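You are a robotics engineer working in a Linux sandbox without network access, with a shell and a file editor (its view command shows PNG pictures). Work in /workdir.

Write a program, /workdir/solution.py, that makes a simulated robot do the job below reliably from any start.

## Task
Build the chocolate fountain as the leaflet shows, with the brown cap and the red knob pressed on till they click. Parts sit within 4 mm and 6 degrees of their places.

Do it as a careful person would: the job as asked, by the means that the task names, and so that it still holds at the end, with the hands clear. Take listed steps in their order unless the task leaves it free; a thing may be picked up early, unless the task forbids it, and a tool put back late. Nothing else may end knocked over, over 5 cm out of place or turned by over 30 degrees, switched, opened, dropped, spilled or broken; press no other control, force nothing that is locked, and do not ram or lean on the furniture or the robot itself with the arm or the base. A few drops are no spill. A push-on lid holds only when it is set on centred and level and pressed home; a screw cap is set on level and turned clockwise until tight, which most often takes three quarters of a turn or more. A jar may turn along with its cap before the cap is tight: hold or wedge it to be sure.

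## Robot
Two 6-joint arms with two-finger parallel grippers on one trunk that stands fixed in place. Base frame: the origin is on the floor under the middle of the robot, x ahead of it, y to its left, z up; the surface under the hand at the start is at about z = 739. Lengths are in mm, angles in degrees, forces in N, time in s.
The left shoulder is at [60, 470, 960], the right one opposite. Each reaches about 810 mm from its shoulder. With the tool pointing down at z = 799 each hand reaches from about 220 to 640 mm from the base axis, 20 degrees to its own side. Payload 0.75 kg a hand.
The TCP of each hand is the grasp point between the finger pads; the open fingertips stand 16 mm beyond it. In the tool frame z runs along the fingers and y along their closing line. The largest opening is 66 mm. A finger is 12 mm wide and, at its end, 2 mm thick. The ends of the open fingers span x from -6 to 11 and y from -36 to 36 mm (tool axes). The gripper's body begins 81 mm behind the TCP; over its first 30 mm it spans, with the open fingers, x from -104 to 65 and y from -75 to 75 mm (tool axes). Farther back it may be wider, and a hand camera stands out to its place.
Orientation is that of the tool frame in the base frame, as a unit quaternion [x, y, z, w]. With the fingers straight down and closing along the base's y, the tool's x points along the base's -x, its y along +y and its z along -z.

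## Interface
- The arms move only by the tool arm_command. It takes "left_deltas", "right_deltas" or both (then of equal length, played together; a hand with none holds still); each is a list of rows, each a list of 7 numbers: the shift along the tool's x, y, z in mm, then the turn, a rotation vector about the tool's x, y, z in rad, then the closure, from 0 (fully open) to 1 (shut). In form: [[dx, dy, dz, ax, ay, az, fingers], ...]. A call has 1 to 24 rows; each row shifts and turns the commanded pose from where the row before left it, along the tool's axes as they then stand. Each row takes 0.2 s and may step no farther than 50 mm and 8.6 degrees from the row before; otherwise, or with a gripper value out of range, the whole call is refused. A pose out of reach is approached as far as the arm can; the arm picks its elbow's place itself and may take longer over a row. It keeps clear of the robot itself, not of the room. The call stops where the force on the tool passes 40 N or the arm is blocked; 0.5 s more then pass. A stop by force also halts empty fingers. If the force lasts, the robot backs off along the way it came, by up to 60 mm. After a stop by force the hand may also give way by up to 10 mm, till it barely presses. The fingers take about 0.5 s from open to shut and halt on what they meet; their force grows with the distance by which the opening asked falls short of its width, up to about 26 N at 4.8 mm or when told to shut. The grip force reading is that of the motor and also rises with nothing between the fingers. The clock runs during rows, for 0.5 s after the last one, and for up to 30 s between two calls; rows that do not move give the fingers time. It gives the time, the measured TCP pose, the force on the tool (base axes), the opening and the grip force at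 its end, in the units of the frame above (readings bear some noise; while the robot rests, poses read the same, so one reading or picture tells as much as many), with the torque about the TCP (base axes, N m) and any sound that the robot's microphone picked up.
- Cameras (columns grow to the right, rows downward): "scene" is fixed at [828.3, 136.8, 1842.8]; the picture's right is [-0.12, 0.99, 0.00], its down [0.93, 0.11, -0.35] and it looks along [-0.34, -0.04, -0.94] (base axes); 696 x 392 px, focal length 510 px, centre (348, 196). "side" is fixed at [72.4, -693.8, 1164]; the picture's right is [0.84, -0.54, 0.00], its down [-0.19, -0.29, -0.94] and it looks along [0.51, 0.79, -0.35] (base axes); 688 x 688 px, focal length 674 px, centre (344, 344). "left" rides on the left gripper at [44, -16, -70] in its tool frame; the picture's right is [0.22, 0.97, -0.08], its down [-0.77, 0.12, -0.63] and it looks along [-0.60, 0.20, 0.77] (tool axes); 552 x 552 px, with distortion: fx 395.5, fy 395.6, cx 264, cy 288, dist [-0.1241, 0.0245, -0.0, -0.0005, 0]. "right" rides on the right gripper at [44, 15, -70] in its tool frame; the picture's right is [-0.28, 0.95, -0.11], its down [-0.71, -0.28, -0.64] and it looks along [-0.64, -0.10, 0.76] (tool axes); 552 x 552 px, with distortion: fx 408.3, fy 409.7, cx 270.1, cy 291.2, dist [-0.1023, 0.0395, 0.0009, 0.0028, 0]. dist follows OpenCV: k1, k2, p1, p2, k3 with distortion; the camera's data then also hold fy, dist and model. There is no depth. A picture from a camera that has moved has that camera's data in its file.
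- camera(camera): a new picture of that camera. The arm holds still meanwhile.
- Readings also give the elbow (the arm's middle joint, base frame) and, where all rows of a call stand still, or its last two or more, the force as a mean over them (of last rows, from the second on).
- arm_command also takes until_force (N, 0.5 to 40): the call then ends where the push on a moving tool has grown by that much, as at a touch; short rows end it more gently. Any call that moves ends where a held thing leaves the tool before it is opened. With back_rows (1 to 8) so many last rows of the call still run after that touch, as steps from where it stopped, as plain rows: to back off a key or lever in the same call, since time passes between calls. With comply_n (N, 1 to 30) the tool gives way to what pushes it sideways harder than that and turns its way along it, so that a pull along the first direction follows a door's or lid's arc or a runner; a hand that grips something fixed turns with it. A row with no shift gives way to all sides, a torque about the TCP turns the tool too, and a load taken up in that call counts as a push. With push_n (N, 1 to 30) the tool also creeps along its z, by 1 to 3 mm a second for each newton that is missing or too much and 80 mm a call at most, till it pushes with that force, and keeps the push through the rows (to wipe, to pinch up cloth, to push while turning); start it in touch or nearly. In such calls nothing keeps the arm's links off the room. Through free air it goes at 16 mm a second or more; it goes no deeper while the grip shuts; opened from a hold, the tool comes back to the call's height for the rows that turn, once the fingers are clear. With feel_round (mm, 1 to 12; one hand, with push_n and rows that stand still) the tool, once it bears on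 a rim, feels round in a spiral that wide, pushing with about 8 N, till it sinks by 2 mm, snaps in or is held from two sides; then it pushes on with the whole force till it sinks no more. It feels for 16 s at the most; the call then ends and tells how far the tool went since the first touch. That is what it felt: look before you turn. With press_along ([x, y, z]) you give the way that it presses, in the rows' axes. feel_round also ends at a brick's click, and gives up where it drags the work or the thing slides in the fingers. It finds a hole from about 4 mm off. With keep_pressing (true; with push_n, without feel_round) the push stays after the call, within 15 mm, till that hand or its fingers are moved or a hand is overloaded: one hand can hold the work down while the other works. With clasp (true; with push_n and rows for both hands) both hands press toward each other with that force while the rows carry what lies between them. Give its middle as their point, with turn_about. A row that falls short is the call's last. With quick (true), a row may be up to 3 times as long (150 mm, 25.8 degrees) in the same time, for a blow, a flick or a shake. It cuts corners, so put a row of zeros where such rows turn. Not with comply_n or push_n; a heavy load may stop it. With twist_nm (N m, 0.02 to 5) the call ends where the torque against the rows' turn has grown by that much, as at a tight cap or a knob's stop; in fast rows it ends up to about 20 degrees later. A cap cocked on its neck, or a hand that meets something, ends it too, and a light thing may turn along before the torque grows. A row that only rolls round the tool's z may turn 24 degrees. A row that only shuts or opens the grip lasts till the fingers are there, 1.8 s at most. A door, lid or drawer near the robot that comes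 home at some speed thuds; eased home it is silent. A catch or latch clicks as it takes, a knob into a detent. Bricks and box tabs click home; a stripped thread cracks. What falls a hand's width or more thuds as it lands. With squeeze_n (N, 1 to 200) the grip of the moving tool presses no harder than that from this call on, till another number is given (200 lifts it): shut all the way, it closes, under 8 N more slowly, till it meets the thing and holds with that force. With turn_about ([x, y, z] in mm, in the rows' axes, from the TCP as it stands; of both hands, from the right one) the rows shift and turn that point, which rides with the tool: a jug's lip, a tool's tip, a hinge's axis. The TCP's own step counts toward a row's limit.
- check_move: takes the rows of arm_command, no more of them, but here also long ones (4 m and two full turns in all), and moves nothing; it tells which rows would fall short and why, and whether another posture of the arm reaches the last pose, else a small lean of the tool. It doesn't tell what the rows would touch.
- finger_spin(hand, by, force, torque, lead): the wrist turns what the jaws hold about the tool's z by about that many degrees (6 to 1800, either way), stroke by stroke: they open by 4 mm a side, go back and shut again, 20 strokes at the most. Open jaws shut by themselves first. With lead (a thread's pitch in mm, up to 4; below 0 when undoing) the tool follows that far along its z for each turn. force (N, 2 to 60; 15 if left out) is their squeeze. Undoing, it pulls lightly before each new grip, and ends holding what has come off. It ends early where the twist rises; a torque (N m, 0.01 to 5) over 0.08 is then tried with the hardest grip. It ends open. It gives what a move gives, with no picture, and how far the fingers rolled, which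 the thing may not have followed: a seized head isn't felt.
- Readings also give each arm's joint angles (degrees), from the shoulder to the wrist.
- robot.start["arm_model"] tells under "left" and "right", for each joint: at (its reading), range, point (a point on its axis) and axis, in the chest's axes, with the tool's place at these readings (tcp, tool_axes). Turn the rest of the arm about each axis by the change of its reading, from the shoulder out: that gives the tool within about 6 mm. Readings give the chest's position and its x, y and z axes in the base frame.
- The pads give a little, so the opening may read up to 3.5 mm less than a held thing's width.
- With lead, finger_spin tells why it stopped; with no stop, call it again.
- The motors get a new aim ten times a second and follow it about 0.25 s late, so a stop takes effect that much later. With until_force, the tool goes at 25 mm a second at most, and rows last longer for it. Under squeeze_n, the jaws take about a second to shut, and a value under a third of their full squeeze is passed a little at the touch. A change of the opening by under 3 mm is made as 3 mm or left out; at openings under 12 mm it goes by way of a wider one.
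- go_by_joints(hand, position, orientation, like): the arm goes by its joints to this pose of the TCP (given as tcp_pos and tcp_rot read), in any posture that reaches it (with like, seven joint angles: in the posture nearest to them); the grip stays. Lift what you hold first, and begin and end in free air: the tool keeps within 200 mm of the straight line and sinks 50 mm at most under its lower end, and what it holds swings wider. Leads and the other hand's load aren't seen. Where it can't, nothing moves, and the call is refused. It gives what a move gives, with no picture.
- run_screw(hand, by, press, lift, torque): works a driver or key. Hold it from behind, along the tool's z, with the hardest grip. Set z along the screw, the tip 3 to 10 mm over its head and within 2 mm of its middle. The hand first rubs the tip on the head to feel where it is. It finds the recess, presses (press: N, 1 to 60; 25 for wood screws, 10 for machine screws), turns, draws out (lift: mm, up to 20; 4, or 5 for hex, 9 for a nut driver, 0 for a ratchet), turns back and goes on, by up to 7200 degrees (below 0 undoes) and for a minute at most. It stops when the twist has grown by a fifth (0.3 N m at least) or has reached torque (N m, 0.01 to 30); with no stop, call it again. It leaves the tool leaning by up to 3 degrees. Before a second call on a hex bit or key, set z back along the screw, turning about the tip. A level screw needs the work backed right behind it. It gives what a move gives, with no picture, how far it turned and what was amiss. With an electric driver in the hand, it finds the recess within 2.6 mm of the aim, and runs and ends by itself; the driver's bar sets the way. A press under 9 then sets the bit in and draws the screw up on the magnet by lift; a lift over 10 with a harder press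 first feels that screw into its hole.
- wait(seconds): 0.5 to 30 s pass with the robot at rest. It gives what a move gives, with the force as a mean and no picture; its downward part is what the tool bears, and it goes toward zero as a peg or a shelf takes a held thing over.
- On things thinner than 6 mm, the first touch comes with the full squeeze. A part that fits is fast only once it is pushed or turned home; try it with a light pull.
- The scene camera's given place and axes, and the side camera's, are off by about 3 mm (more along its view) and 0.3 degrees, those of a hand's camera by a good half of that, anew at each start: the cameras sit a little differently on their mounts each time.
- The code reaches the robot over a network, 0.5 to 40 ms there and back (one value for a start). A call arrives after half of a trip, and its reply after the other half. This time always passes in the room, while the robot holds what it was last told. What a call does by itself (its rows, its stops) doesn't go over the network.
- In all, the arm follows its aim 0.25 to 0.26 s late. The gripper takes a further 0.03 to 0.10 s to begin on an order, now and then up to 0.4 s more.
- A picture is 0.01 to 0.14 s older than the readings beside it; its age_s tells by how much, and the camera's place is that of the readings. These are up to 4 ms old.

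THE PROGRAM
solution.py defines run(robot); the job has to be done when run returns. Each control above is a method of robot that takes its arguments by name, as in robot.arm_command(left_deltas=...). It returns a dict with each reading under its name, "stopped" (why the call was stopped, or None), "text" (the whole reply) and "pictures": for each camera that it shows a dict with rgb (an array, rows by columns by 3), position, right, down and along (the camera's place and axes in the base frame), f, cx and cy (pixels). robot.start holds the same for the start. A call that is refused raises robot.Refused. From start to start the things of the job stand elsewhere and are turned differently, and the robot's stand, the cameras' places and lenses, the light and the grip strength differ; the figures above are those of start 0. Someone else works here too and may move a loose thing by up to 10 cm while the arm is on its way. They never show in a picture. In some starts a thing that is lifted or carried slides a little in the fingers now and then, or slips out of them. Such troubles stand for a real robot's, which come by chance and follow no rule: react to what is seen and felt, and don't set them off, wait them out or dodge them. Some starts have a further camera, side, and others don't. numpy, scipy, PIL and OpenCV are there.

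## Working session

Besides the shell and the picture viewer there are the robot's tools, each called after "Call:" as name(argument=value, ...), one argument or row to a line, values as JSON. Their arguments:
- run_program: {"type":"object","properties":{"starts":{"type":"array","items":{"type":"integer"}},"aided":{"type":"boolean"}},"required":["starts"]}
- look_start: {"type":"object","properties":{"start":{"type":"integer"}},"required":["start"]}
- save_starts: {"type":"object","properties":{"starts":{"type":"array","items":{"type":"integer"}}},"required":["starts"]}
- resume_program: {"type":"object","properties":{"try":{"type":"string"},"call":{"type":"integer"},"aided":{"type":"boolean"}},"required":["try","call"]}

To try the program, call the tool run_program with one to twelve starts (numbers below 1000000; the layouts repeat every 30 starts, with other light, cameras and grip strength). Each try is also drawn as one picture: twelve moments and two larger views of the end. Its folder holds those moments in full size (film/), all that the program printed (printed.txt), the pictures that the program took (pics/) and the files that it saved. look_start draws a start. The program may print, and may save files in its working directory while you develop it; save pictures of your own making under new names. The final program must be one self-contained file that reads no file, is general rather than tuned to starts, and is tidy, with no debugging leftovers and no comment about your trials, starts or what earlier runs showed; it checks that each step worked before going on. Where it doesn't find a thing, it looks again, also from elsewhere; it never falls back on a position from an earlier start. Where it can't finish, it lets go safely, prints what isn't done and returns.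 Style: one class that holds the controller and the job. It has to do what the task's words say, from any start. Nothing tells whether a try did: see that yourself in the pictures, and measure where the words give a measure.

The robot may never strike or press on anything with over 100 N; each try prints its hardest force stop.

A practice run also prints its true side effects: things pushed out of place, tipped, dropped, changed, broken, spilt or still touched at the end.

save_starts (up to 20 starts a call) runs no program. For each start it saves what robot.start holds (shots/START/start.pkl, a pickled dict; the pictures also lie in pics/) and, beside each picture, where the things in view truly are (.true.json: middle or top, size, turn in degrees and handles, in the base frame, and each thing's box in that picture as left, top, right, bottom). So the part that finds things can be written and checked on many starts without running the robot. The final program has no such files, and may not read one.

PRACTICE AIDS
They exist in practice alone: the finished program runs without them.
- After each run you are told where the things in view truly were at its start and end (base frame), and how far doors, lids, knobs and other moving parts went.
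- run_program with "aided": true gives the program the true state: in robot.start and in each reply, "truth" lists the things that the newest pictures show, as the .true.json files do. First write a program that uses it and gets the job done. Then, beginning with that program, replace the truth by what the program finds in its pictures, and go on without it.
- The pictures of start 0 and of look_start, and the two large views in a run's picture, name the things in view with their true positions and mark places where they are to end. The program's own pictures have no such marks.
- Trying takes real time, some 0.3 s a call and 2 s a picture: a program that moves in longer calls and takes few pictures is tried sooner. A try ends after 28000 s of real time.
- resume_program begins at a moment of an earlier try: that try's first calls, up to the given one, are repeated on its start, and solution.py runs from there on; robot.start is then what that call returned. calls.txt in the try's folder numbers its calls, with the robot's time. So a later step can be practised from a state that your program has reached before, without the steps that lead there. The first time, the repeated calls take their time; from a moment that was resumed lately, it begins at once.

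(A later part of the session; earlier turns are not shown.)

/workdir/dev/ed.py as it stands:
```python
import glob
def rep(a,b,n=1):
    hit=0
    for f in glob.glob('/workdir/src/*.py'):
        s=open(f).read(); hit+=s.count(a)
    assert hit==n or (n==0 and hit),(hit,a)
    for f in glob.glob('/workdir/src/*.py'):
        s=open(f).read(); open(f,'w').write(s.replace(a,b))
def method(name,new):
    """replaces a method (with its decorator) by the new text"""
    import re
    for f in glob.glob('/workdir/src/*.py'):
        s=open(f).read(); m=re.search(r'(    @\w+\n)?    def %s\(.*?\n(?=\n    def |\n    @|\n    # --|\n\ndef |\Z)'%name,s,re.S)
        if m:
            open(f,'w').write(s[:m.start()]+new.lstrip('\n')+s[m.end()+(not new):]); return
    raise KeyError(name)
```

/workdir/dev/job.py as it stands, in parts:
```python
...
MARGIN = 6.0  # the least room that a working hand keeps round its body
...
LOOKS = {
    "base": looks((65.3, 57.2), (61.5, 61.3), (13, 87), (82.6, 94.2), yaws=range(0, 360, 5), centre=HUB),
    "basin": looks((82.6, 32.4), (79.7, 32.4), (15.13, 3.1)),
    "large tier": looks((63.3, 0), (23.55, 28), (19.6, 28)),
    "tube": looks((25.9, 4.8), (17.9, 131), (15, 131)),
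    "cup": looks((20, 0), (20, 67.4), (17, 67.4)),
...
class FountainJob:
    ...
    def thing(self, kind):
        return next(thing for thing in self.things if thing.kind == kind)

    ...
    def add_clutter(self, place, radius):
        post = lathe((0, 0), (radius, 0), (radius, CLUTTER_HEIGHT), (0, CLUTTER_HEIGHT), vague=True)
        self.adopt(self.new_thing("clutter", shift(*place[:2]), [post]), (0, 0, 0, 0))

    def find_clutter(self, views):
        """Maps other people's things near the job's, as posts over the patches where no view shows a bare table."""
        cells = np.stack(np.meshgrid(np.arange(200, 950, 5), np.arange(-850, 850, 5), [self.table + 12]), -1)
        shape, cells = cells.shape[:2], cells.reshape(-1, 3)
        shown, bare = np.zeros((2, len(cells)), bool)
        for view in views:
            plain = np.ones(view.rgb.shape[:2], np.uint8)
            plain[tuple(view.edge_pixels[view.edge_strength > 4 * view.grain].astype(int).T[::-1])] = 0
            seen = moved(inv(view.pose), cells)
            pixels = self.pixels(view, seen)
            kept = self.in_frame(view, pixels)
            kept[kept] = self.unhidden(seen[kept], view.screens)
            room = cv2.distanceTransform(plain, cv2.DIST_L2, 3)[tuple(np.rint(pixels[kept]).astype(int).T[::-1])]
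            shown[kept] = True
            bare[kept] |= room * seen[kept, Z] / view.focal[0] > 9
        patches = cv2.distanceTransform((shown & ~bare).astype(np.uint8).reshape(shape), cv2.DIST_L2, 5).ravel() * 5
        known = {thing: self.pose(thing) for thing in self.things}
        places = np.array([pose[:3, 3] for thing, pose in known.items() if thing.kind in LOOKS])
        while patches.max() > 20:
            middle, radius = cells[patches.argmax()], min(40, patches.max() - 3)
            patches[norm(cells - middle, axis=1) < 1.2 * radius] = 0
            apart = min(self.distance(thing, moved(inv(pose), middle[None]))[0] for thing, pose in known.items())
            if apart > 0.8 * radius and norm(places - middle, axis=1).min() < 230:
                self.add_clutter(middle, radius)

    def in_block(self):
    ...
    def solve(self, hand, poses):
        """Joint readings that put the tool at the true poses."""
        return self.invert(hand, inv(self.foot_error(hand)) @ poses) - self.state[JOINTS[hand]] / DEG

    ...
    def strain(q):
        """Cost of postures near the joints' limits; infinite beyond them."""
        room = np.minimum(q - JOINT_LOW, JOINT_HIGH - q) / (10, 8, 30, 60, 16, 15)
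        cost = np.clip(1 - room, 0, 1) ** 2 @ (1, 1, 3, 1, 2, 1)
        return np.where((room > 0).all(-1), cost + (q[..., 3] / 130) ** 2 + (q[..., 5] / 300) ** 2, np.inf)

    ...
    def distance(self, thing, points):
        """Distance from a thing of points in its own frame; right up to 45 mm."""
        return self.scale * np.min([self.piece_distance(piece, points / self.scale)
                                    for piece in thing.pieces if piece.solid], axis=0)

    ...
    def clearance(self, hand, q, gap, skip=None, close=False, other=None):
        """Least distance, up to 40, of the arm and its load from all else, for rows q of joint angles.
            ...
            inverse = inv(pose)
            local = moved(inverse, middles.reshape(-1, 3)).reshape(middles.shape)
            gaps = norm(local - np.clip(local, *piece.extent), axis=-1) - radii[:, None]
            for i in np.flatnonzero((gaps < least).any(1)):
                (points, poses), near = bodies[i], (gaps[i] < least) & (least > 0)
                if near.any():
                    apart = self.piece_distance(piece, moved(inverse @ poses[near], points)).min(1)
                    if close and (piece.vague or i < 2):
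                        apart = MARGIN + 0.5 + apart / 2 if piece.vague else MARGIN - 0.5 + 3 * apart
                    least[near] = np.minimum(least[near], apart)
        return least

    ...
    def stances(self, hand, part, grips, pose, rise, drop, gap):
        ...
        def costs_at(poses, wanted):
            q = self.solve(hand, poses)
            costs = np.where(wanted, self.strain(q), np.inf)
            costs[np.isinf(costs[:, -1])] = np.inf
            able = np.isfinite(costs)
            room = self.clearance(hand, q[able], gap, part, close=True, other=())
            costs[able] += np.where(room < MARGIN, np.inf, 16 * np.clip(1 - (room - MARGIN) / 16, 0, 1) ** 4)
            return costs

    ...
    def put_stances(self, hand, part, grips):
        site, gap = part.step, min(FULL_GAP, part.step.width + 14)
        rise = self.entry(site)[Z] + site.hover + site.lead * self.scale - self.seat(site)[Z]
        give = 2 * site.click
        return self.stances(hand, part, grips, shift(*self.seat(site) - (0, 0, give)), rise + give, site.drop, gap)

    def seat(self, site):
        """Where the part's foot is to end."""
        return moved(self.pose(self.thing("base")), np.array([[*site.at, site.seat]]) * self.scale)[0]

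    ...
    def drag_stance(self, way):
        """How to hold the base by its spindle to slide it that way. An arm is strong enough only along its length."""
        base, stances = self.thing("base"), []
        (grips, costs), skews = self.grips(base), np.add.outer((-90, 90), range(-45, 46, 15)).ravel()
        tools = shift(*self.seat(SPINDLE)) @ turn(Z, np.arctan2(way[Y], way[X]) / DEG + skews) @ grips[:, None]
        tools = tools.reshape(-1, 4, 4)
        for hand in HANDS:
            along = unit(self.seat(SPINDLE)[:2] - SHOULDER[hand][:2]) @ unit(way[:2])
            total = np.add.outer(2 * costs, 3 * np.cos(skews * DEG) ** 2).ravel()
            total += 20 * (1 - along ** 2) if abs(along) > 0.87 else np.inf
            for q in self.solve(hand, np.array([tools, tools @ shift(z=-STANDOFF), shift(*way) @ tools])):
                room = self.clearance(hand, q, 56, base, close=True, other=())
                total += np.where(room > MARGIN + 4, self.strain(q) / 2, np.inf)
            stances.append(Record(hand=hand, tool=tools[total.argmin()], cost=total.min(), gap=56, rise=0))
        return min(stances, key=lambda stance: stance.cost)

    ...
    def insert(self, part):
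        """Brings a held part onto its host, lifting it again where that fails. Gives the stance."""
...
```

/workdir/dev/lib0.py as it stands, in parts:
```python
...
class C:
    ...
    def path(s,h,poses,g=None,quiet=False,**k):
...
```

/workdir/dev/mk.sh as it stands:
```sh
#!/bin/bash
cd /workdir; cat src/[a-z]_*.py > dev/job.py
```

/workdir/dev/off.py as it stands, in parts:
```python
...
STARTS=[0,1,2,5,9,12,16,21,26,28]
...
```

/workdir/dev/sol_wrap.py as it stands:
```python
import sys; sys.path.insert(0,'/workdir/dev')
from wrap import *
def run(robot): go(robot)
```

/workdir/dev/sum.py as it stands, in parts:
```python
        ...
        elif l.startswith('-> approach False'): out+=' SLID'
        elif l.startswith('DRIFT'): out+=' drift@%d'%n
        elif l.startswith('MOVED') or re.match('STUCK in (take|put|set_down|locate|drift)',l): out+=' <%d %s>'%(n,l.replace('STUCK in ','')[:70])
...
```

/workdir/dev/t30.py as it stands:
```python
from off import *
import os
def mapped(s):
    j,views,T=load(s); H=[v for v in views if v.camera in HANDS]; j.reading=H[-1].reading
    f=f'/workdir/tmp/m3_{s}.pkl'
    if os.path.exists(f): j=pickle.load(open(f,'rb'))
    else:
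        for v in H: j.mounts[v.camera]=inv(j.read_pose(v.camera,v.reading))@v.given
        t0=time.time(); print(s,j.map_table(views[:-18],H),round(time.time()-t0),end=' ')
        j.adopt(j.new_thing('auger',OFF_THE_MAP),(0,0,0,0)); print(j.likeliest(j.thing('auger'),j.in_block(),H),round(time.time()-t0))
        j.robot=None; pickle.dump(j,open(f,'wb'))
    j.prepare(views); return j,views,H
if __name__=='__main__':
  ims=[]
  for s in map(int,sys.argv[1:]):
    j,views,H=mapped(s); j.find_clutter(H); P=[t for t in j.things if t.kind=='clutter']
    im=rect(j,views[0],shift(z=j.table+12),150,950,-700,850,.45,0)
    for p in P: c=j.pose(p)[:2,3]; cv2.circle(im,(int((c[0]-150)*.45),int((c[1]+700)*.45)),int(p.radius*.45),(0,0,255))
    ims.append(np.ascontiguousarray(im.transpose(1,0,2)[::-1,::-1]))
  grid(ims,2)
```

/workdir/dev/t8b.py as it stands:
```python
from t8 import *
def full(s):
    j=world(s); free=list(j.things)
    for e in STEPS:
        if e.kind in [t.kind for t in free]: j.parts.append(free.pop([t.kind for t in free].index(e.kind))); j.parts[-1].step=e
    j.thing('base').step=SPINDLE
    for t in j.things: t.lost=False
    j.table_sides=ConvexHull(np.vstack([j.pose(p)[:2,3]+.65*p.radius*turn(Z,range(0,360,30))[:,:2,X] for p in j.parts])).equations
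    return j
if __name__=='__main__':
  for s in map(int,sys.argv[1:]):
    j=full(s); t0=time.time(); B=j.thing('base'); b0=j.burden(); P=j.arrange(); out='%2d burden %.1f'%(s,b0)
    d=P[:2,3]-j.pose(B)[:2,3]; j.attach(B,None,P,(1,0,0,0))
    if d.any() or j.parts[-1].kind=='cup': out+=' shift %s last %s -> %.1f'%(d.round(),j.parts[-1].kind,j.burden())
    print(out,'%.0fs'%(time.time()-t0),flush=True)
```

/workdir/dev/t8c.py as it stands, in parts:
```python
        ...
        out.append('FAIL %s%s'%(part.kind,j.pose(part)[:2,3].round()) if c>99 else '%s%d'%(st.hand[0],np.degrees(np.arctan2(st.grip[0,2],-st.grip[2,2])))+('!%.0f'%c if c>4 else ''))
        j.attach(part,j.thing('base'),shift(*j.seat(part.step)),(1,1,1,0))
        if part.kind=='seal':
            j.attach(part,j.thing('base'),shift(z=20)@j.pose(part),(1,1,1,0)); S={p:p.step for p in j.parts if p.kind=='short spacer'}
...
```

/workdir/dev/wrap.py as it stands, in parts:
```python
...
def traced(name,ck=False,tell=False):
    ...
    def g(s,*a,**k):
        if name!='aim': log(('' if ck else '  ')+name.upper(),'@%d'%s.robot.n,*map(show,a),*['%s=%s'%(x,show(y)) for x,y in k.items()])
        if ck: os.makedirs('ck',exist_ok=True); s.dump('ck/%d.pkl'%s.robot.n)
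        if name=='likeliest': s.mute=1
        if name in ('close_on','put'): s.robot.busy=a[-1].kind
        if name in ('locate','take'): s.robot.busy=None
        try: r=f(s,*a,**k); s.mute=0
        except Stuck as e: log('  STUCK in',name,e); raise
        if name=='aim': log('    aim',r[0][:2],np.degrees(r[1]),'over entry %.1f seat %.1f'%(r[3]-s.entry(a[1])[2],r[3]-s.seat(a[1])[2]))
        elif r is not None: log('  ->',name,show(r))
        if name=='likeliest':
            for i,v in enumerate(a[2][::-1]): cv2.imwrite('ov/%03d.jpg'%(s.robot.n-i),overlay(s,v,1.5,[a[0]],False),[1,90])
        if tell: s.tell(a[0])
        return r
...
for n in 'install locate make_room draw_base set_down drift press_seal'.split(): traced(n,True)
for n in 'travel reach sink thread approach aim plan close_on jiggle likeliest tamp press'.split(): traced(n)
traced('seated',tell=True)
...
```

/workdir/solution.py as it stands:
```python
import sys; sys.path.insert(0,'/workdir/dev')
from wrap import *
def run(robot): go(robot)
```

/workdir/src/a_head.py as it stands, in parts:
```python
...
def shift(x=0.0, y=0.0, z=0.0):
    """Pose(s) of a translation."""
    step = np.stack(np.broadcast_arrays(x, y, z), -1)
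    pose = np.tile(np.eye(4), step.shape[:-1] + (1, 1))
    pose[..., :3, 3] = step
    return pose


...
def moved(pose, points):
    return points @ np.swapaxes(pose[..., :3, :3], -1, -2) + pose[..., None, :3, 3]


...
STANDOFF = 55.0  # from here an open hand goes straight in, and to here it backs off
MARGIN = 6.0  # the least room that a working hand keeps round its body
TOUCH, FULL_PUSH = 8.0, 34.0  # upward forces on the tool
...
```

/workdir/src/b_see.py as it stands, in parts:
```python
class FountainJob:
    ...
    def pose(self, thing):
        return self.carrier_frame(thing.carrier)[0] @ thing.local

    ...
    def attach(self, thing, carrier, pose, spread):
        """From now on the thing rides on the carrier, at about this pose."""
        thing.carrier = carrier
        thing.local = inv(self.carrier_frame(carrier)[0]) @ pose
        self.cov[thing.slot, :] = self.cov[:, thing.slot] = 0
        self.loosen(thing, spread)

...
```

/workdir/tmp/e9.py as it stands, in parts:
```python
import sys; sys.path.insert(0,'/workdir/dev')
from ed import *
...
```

View /workdir/tmp/a.jpg

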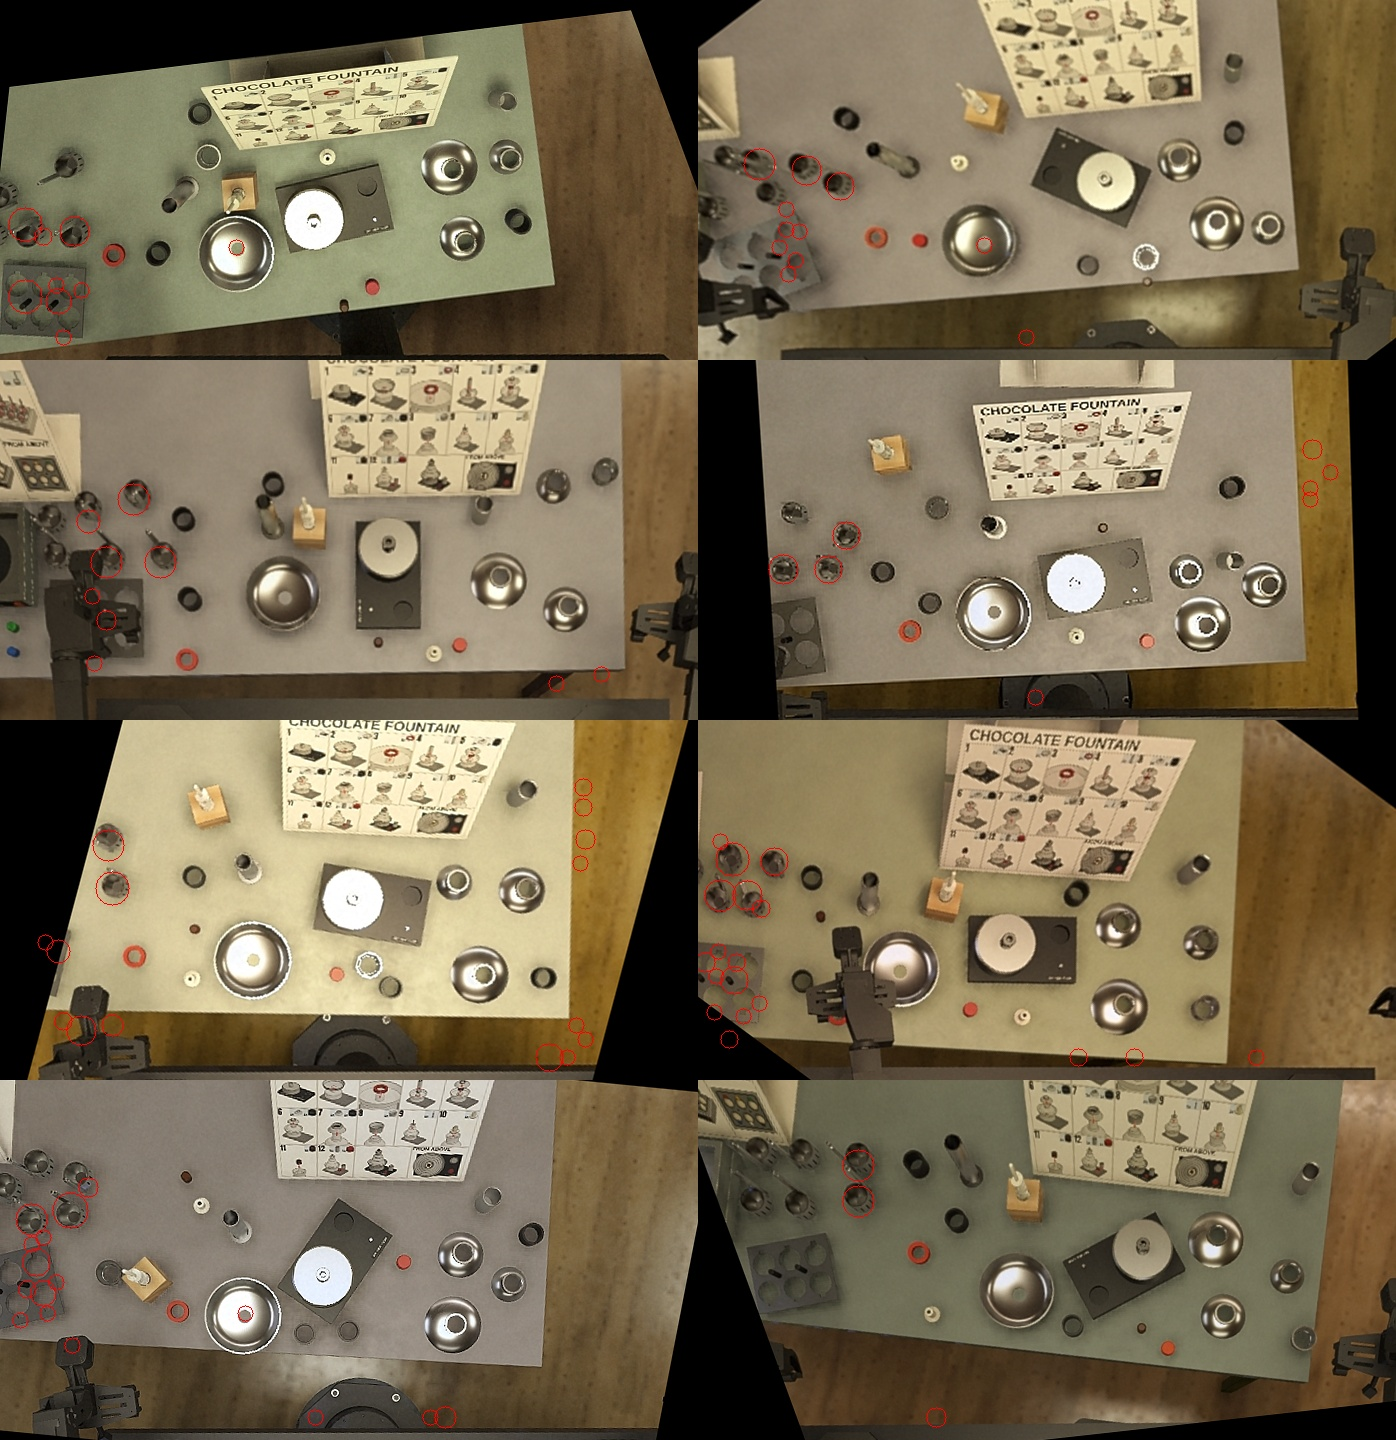

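```bash
cd /workdir; export OMP_NUM_THREADS=1; cat > tmp/e10.py <<'E'
import sys; sys.path.insert(0,'/workdir/dev')
from ed import *
rep("shown, bare = np.zeros((2, len(cells)), bool)","shown, bare = np.zeros(len(cells)), np.zeros(len(cells), bool)")
rep("            shown[kept] = True\n","            shown += kept\n")
rep('''        patches = cv2.distanceTransform((shown & ~bare).astype(np.uint8).reshape(shape), cv2.DIST_L2, 5).ravel() * 5
        known = {thing: self.pose(thing) for thing in self.things}
        places = np.array([pose[:3, 3] for thing, pose in known.items() if thing.kind in LOOKS])
        while patches.max() > 20:
''','''        taken = ((shown > 1) & ~bare).astype(np.uint8).reshape(shape)
        patches = cv2.distanceTransform(taken, cv2.DIST_L2, 5).ravel() * 5
        known = [thing for thing in self.things if thing.kind in LOOKS]
        while patches.max() > 23:
''')
rep('''            apart = min(self.distance(thing, moved(inv(pose), middle[None]))[0] for thing, pose in known.items())
            if apart > 0.8 * radius and norm(places - middle, axis=1).min() < 230:
''','''            if radius < min(norm(self.pose(thing)[:3, 3] - middle) - thing.radius for thing in known) < 210:
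''')
E
python3 tmp/e10.py && dev/mk.sh; cd dev; sed -i 's/\.45/.3/g; s/grid(ims,2)/grid(ims,3)/' t30.py; python3 t30.py 0 1 2 5 9 12 16 21 28
```

```text
(no output)
```

View /workdir/tmp/a.jpg

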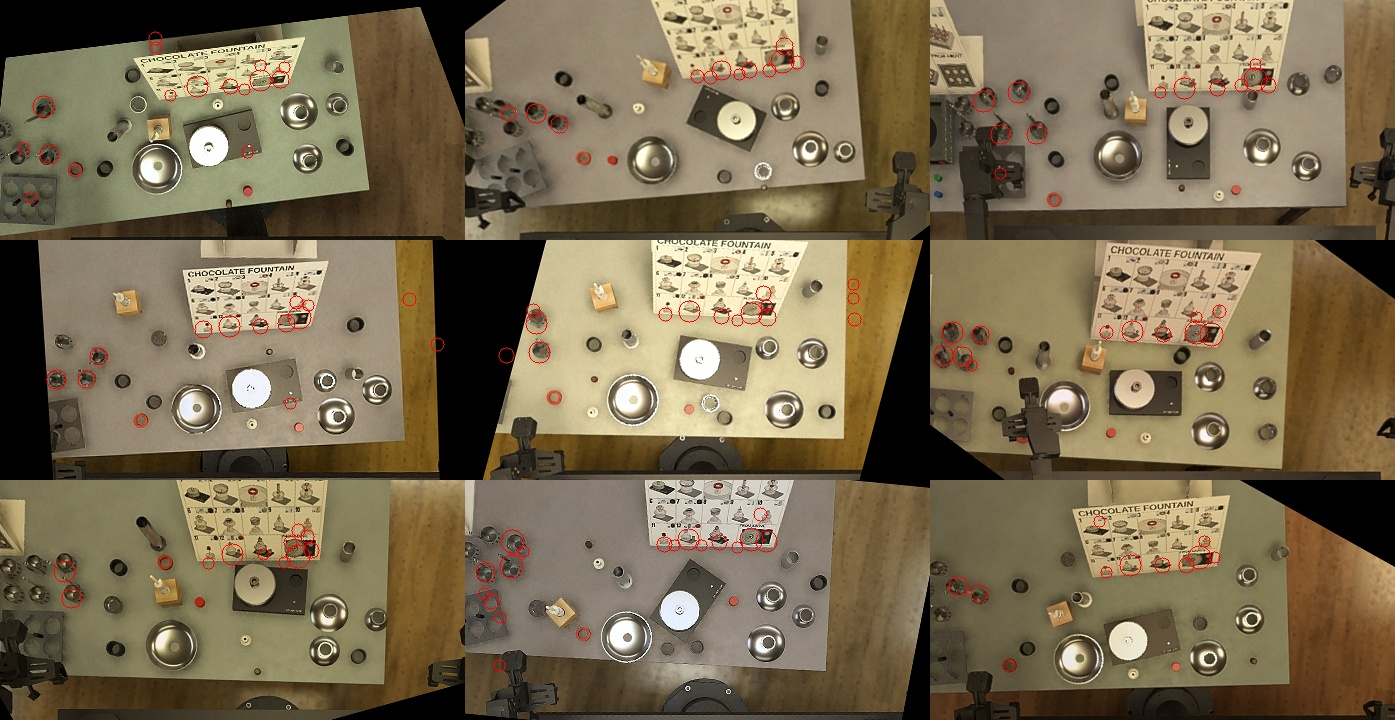

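```bash
cd /workdir/dev; export OMP_NUM_THREADS=1; (timeout 560 python3 t8c.py $(seq 0 14) > ../tmp/p1.txt 2>&1 & timeout 560 python3 t8c.py $(seq 15 29) > ../tmp/p2.txt 2>&1; wait); cat ../tmp/p1.txt ../tmp/p2.txt | cut -c1-220
```

```text
Traceback (most recent call last):
  File "/workdir/dev/t8c.py", line 7, in <module>
    j.take=lambda *a:0; j.set_down=set_down; j.draw_base=draw_base; j.make_room(); out.append('%.0fs'%(time.time()-t0))
                                                                    ~~~~~~~~~~~^^
  File "/workdir/dev/job.py", line 2001, in make_room
    place = self.arrange()
  File "/workdir/dev/job.py", line 1384, in arrange
    hemmed = [part for part in self.parts[:-2] if part.carrier is not base and self.burden([part]) > 12]
                                                                               ~~~~~~~~~~~^^^^^^^^
  File "/workdir/dev/job.py", line 1352, in burden
    later = self.forecast(part)
  File "/workdir/dev/job.py", line 1345, in forecast
    return self.plan(part)[0]
           ~~~~~~~~~^^^^^^
  File "/workdir/dev/job.py", line 1328, in plan
    takes = at(self.pose(part))
  File "/workdir/dev/job.py", line 1326, in at
    return [stance for hand in HANDS for stance in self.take_stances(hand, part, grips, pose)]
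                                                   ~~~~~~~~~~~~~~~~~^^^^^^^^^^^^^^^^^^^^^^^^^
  File "/workdir/dev/job.py", line 1266, in take_stances
    return self.stances(hand, part, grips, pose, rise, 0, min(FULL_GAP, site.width + 26))
           ~~~~~~~~~~~~^^^^^^^^^^^^^^^^^^^^^^^^^^^^^^^^^^^^^^^^^^^^^^^^^^^^^^^^^^^^^^^^^^
  File "/workdir/dev/job.py", line 1253, in stances
    column = np.maximum.accumulate(costs_at(tools, tried[:, None])[:, ::-1], axis=1)[:, ::-1]
                                   ~~~~~~~~^^^^^^^^^^^^^^^^^^^^^^^
  File "/workdir/dev/job.py", line 1247, in costs_at
    room = self.clearance(hand, q[able], gap, part, close=True, other=())
  File "/workdir/dev/job.py", line 1186, in clearance
    if close and (piece.vague or i < 2):
                  ^^^^^^^^^^^
AttributeError: 'types.SimpleNamespace' object has no attribute 'vague'
15 14s | D0
Traceback (most recent call last):
  File "/workdir/dev/t8c.py", line 7, in <module>
    j.take=lambda *a:0; j.set_down=set_down; j.draw_base=draw_base; j.make_room(); out.append('%.0fs'%(time.time()-t0))
                                                                    ~~~~~~~~~~~^^
  File "/workdir/dev/job.py", line 2001, in make_room
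    place = self.arrange()
  File "/workdir/dev/job.py", line 1384, in arrange
    hemmed = [part for part in self.parts[:-2] if part.carrier is not base and self.burden([part]) > 12]
                                                                               ~~~~~~~~~~~^^^^^^^^
  File "/workdir/dev/job.py", line 1352, in burden
    later = self.forecast(part)
  File "/workdir/dev/job.py", line 1345, in forecast
    return self.plan(part)[0]
           ~~~~~~~~~^^^^^^
  File "/workdir/dev/job.py", line 1330, in plan
    puts = [stance for hand in HANDS for stance in self.put_stances(hand, part, grips)]
                                                   ~~~~~~~~~~~~~~~~^^^^^^^^^^^^^^^^^^^
  File "/workdir/dev/job.py", line 1272, in put_stances
    return self.stances(hand, part, grips, shift(*self.seat(site) - (0, 0, give)), rise + give, site.drop, gap)
           ~~~~~~~~~~~~^^^^^^^^^^^^^^^^^^^^^^^^^^^^^^^^^^^^^^^^^^^^^^^^^^^^^^^^^^^^^^^^^^^^^^^^^^^^^^^^^^^^^^^^
  File "/workdir/dev/job.py", line 1253, in stances
    column = np.maximum.accumulate(costs_at(tools, tried[:, None])[:, ::-1], axis=1)[:, ::-1]
                                   ~~~~~~~~^^^^^^^^^^^^^^^^^^^^^^^
  File "/workdir/dev/job.py", line 1247, in costs_at
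    room = self.clearance(hand, q[able], gap, part, close=True, other=())
  File "/workdir/dev/job.py", line 1186, in clearance
    if close and (piece.vague or i < 2):
                  ^^^^^^^^^^^
AttributeError: 'types.SimpleNamespace' object has no attribute 'vague'
```

```bash
cd /workdir; export OMP_NUM_THREADS=1; cat > tmp/e10.py <<'E'
import sys; sys.path.insert(0,'/workdir/dev')
from ed import *
rep('''        known = [thing for thing in self.things if thing.kind in LOOKS]
        while patches.max() > 23:
''','''        apart = np.full(len(cells), np.inf)
        for thing in self.things:
            local = moved(inv(self.pose(thing)), cells)
            patches[self.distance(thing, local) < np.minimum(patches, 35)] = 0
            if thing.kind in LOOKS:
                apart = np.minimum(apart, norm(local, axis=1) - thing.radius)
        patches[(apart < 20) | (apart > 210)] = 0
        while patches.max() > 23:
''')
rep('''            if radius < min(norm(self.pose(thing)[:3, 3] - middle) - thing.radius for thing in known) < 210:
                self.add_clutter(middle, radius)
''','''            self.add_clutter(middle, radius)
''')
E
python3 tmp/e10.py && dev/mk.sh; cd dev; python3 - <<'E'
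from t30 import *
for s in STARTS:
    j,views,H=mapped(s); j.find_clutter(H); print(s,' '.join('%d,%d'%tuple(j.pose(t)[:2,3]) for t in j.things if t.kind=='clutter'))
E
sed -i 's/    for t in j.things: t.lost=False/    for t in j.things:\n        t.lost=False\n        for p in t.pieces: p.__dict__.setdefault("vague",False)/' t8b.py; (timeout 560 python3 t8c.py $(seq 0 14) > ../tmp/p1.txt 2>&1 & timeout 560 python3 t8c.py $(seq 15 29) > ../tmp/p2.txt 2>&1; wait); cat ../tmp/p1.txt ../tmp/p2.txt | cut -c1-220 | tail -32
```

```text
0 595,705 435,685 290,745 455,770
1 590,725 570,610 535,535 525,685 490,660
2 610,670 640,555 500,495 500,615 370,615
5 485,660 485,560 560,520 605,635 600,-610 750,-515
9 575,600 670,610 570,710 685,-450 715,620 800,-445 755,-445
12 640,775 605,820 560,740 635,680 555,790 530,710
16 645,635 555,610 540,710
21 745,690 660,695 640,780 545,760 710,655 570,785 490,730 330,735
26 680,495 760,495 750,595
28 595,755 570,685
Still running in the background as job /tmp/bash_jobs.1000/3d50659541b3 (pid 8386).
```

```bash
cd /workdir; cat tmp/p1.txt tmp/p2.txt | cut -c1-220
```

```text
 0 {guide 350,-20} 15s | D0 r60!5
 1 27s | l40!5 D0 l-37!12 [cup r>350,-40]
 2 15s | D0
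 3 {short spacer 350,-140} BASE[-32.  27.] {knob 410,-120} 74s | D0
 4 BASE[-32. -56.] {cap 310,100} 86s | D0
 5 {cap 350,-40} 15s | D0
 6 12s | D0
 7 {guide 350,100} BASE[-39.  14.] {cap 330,0} 46s | D0
 8 16s | D0 l60!10
 9 12s | D0
15 14s | D0
16 16s | l29!9 D1 [knob l>330,0]
17 {cap 330,0} BASE[-32. -27.] BASE[-32.  27.] {crown 450,-120} 65s | D0
18 15s | D0
19 {guide 330,-20} {knob 430,-80} 29s | D0
20 {crown 350,0} 25s | D0 l52!11 l-22!5
21 21s | {long spacer 390,0} {short spacer 450,-40} BASE[-61.  22.] D0 [cup r>390,0] l15!7 r-37!8
22 14s | D0
23 13s | D0 l52!4 l-30!6
```

```bash
cd /workdir/dev; export OMP_NUM_THREADS=1; (timeout 570 python3 t8c.py 10 11 12 13 14 > ../tmp/p1.txt 2>&1 & timeout 570 python3 t8c.py 29 24 25 26 27 28 > ../tmp/p2.txt 2>&1; wait); cat ../tmp/p1.txt ../tmp/p2.txt | cut -c1-220 | tail -32
```

```text
10 15s | D0 r52!5
11 21s | D0 [knob r>330,0]
12 16s | D0 r60!5 [crown r>310,0]
13 13s | D1
14 14s | D0 r29!6
29 {crown 430,0} BASE[ 7. 41.] {guide 350,20} 127s | D0 l-37!9 [cup r>330,0]
24 BASE[-21. -36.] {knob 350,-40} 156s | D0 [cup r>330,-100] r52!15
25 15s | D0 [knob l>330,0]
26 BASE[-39. -14.] 56s | [seal l>410,100] D0 [long spacer l>430,100] [short spacer l>390,40] l82!7 [guide l>390,20] r7!7
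27 BASE[-32. -27.] 44s | D1 r52!9
28 14s | D0 [cap r>330,-40]
```

```bash
cd /workdir/dev; export OMP_NUM_THREADS=1; python3 - <<'E'
import re
s=open('t8c.py').read()
s=s.replace("""        j.attach(part,j.thing('base'),shift(*j.seat(part.step)),(1,1,1,0))
        if""","""        if 4<c<99:
            p,=j.put_stances(st.hand,part,st.grip[None]); q=j.solve(st.hand,shift(z=np.linspace(0,p.rise-p.drop,5))@p.tool)
            out.append('(%s take %.1f put %.1f room %.0f strain %.1f)'%(part.kind,st.cost,p.cost,j.clearance(st.hand,q,p.gap,part,True,()).min(),j.strain(q).max()))
        j.attach(part,j.thing('base'),shift(*j.seat(part.step)),(1,1,1,0))
        if""")
open('t8c.py','w').write(s)
E
(timeout 570 python3 t8c.py 1 8 20 27 21 16 > ../tmp/p1.txt 2>&1 & timeout 570 python3 t8c.py 29 24 26 > ../tmp/p2.txt 2>&1; wait); cat ../tmp/p1.txt ../tmp/p2.txt | cut -c1-320 | tail -32
```

```text
 1 27s | l40!5 (seal take 0.4 put 2.4 room 31 strain 0.9) D0 l-37!12 (knob take 0.0 put 10.2 room 9 strain 2.6) [cup r>350,-40]
 8 16s | D0 l60!10 (crown take 8.4 put 0.4 room 40 strain 0.3)
20 {crown 350,0} 24s | D0 l52!11 (short spacer take 9.5 put 0.4 room 31 strain 0.3) l-22!5 (knob take 0.1 put 4.0 room 12 strain 1.3)
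27 BASE[-32. -27.] 43s | D1 r52!9 (short spacer take 7.5 put 0.4 room 24 strain 0.3)
21 22s | {long spacer 390,0} {short spacer 450,-40} BASE[-61.  22.] D0 [cup r>390,0] l15!7 (cup take 0.0 put 7.2 room 10 strain 0.9) r-37!8 (knob take 0.3 put 6.1 room 10 strain 0.8)
16 14s | l29!9 (seal take 4.3 put 3.7 room 28 strain 2.0) D1 [knob l>330,0]
29 {crown 430,0} BASE[ 7. 41.] {guide 350,20} 122s | D0 l-37!9 (knob take 0.1 put 7.5 room 7 strain 1.3) [cup r>330,0]
24 BASE[-21. -36.] {knob 350,-40} 154s | D0 [cup r>330,-100] r52!15 (knob take 3.3 put 10.0 room 8 strain 1.3)
26 BASE[-39. -14.] 39s | [seal l>410,100] D0 [long spacer l>430,100] [short spacer l>390,40] l82!7 (auger take 1.0 put 3.4 room 22 strain 2.5) [guide l>390,20] r7!7 (knob take 0.0 put 6.9 room 11 strain 3.0)
```

```bash
cd /workdir; cat > tmp/e10.py <<'E'
import sys; sys.path.insert(0,'/workdir/dev')
from ed import *
rep("MARGIN = 6.0 ","MARGIN = 4.0 ")
rep("MARGIN + 0.5 + apart / 2 if piece.vague else MARGIN - 0.5 + 3 * apart","MARGIN + (2.5 + apart / 2 if piece.vague else 4 * apart - 1)")
rep("16 * np.clip(1 - (room - MARGIN) / 16, 0, 1) ** 4","26 * np.clip(1 - (room - MARGIN) / 18, 0, 1) ** 4")
rep("room > MARGIN + 4,","room > MARGIN + 6,")
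E
python3 tmp/e10.py; dev/mk.sh; sed -i "s/'travel reach sink thread approach aim plan close_on jiggle likeliest tamp press'/'travel reach sink thread approach aim plan close_on jiggle likeliest tamp press lose inspect'/" dev/wrap.py; sed -i "s/        elif l.startswith('DRIFT')/        elif l.startswith('-> reach False'): out+=' HELD@%d'%n\n        elif l.startswith(('LOSE','INSPECT')): out+=' '+l[:24]\n        elif l.startswith('DRIFT')/" dev/sum.py; sed -i "s/elif r is not None: log/elif r is not None and (name,r is True)!=('reach',True): log/" dev/wrap.py; cp dev/sol_wrap.py solution.py; df -h /workdir | tail -1; du -sh runs
```

```text
/dev/vda        252G  9.2G   72G  12% /
7.3G	runs
```

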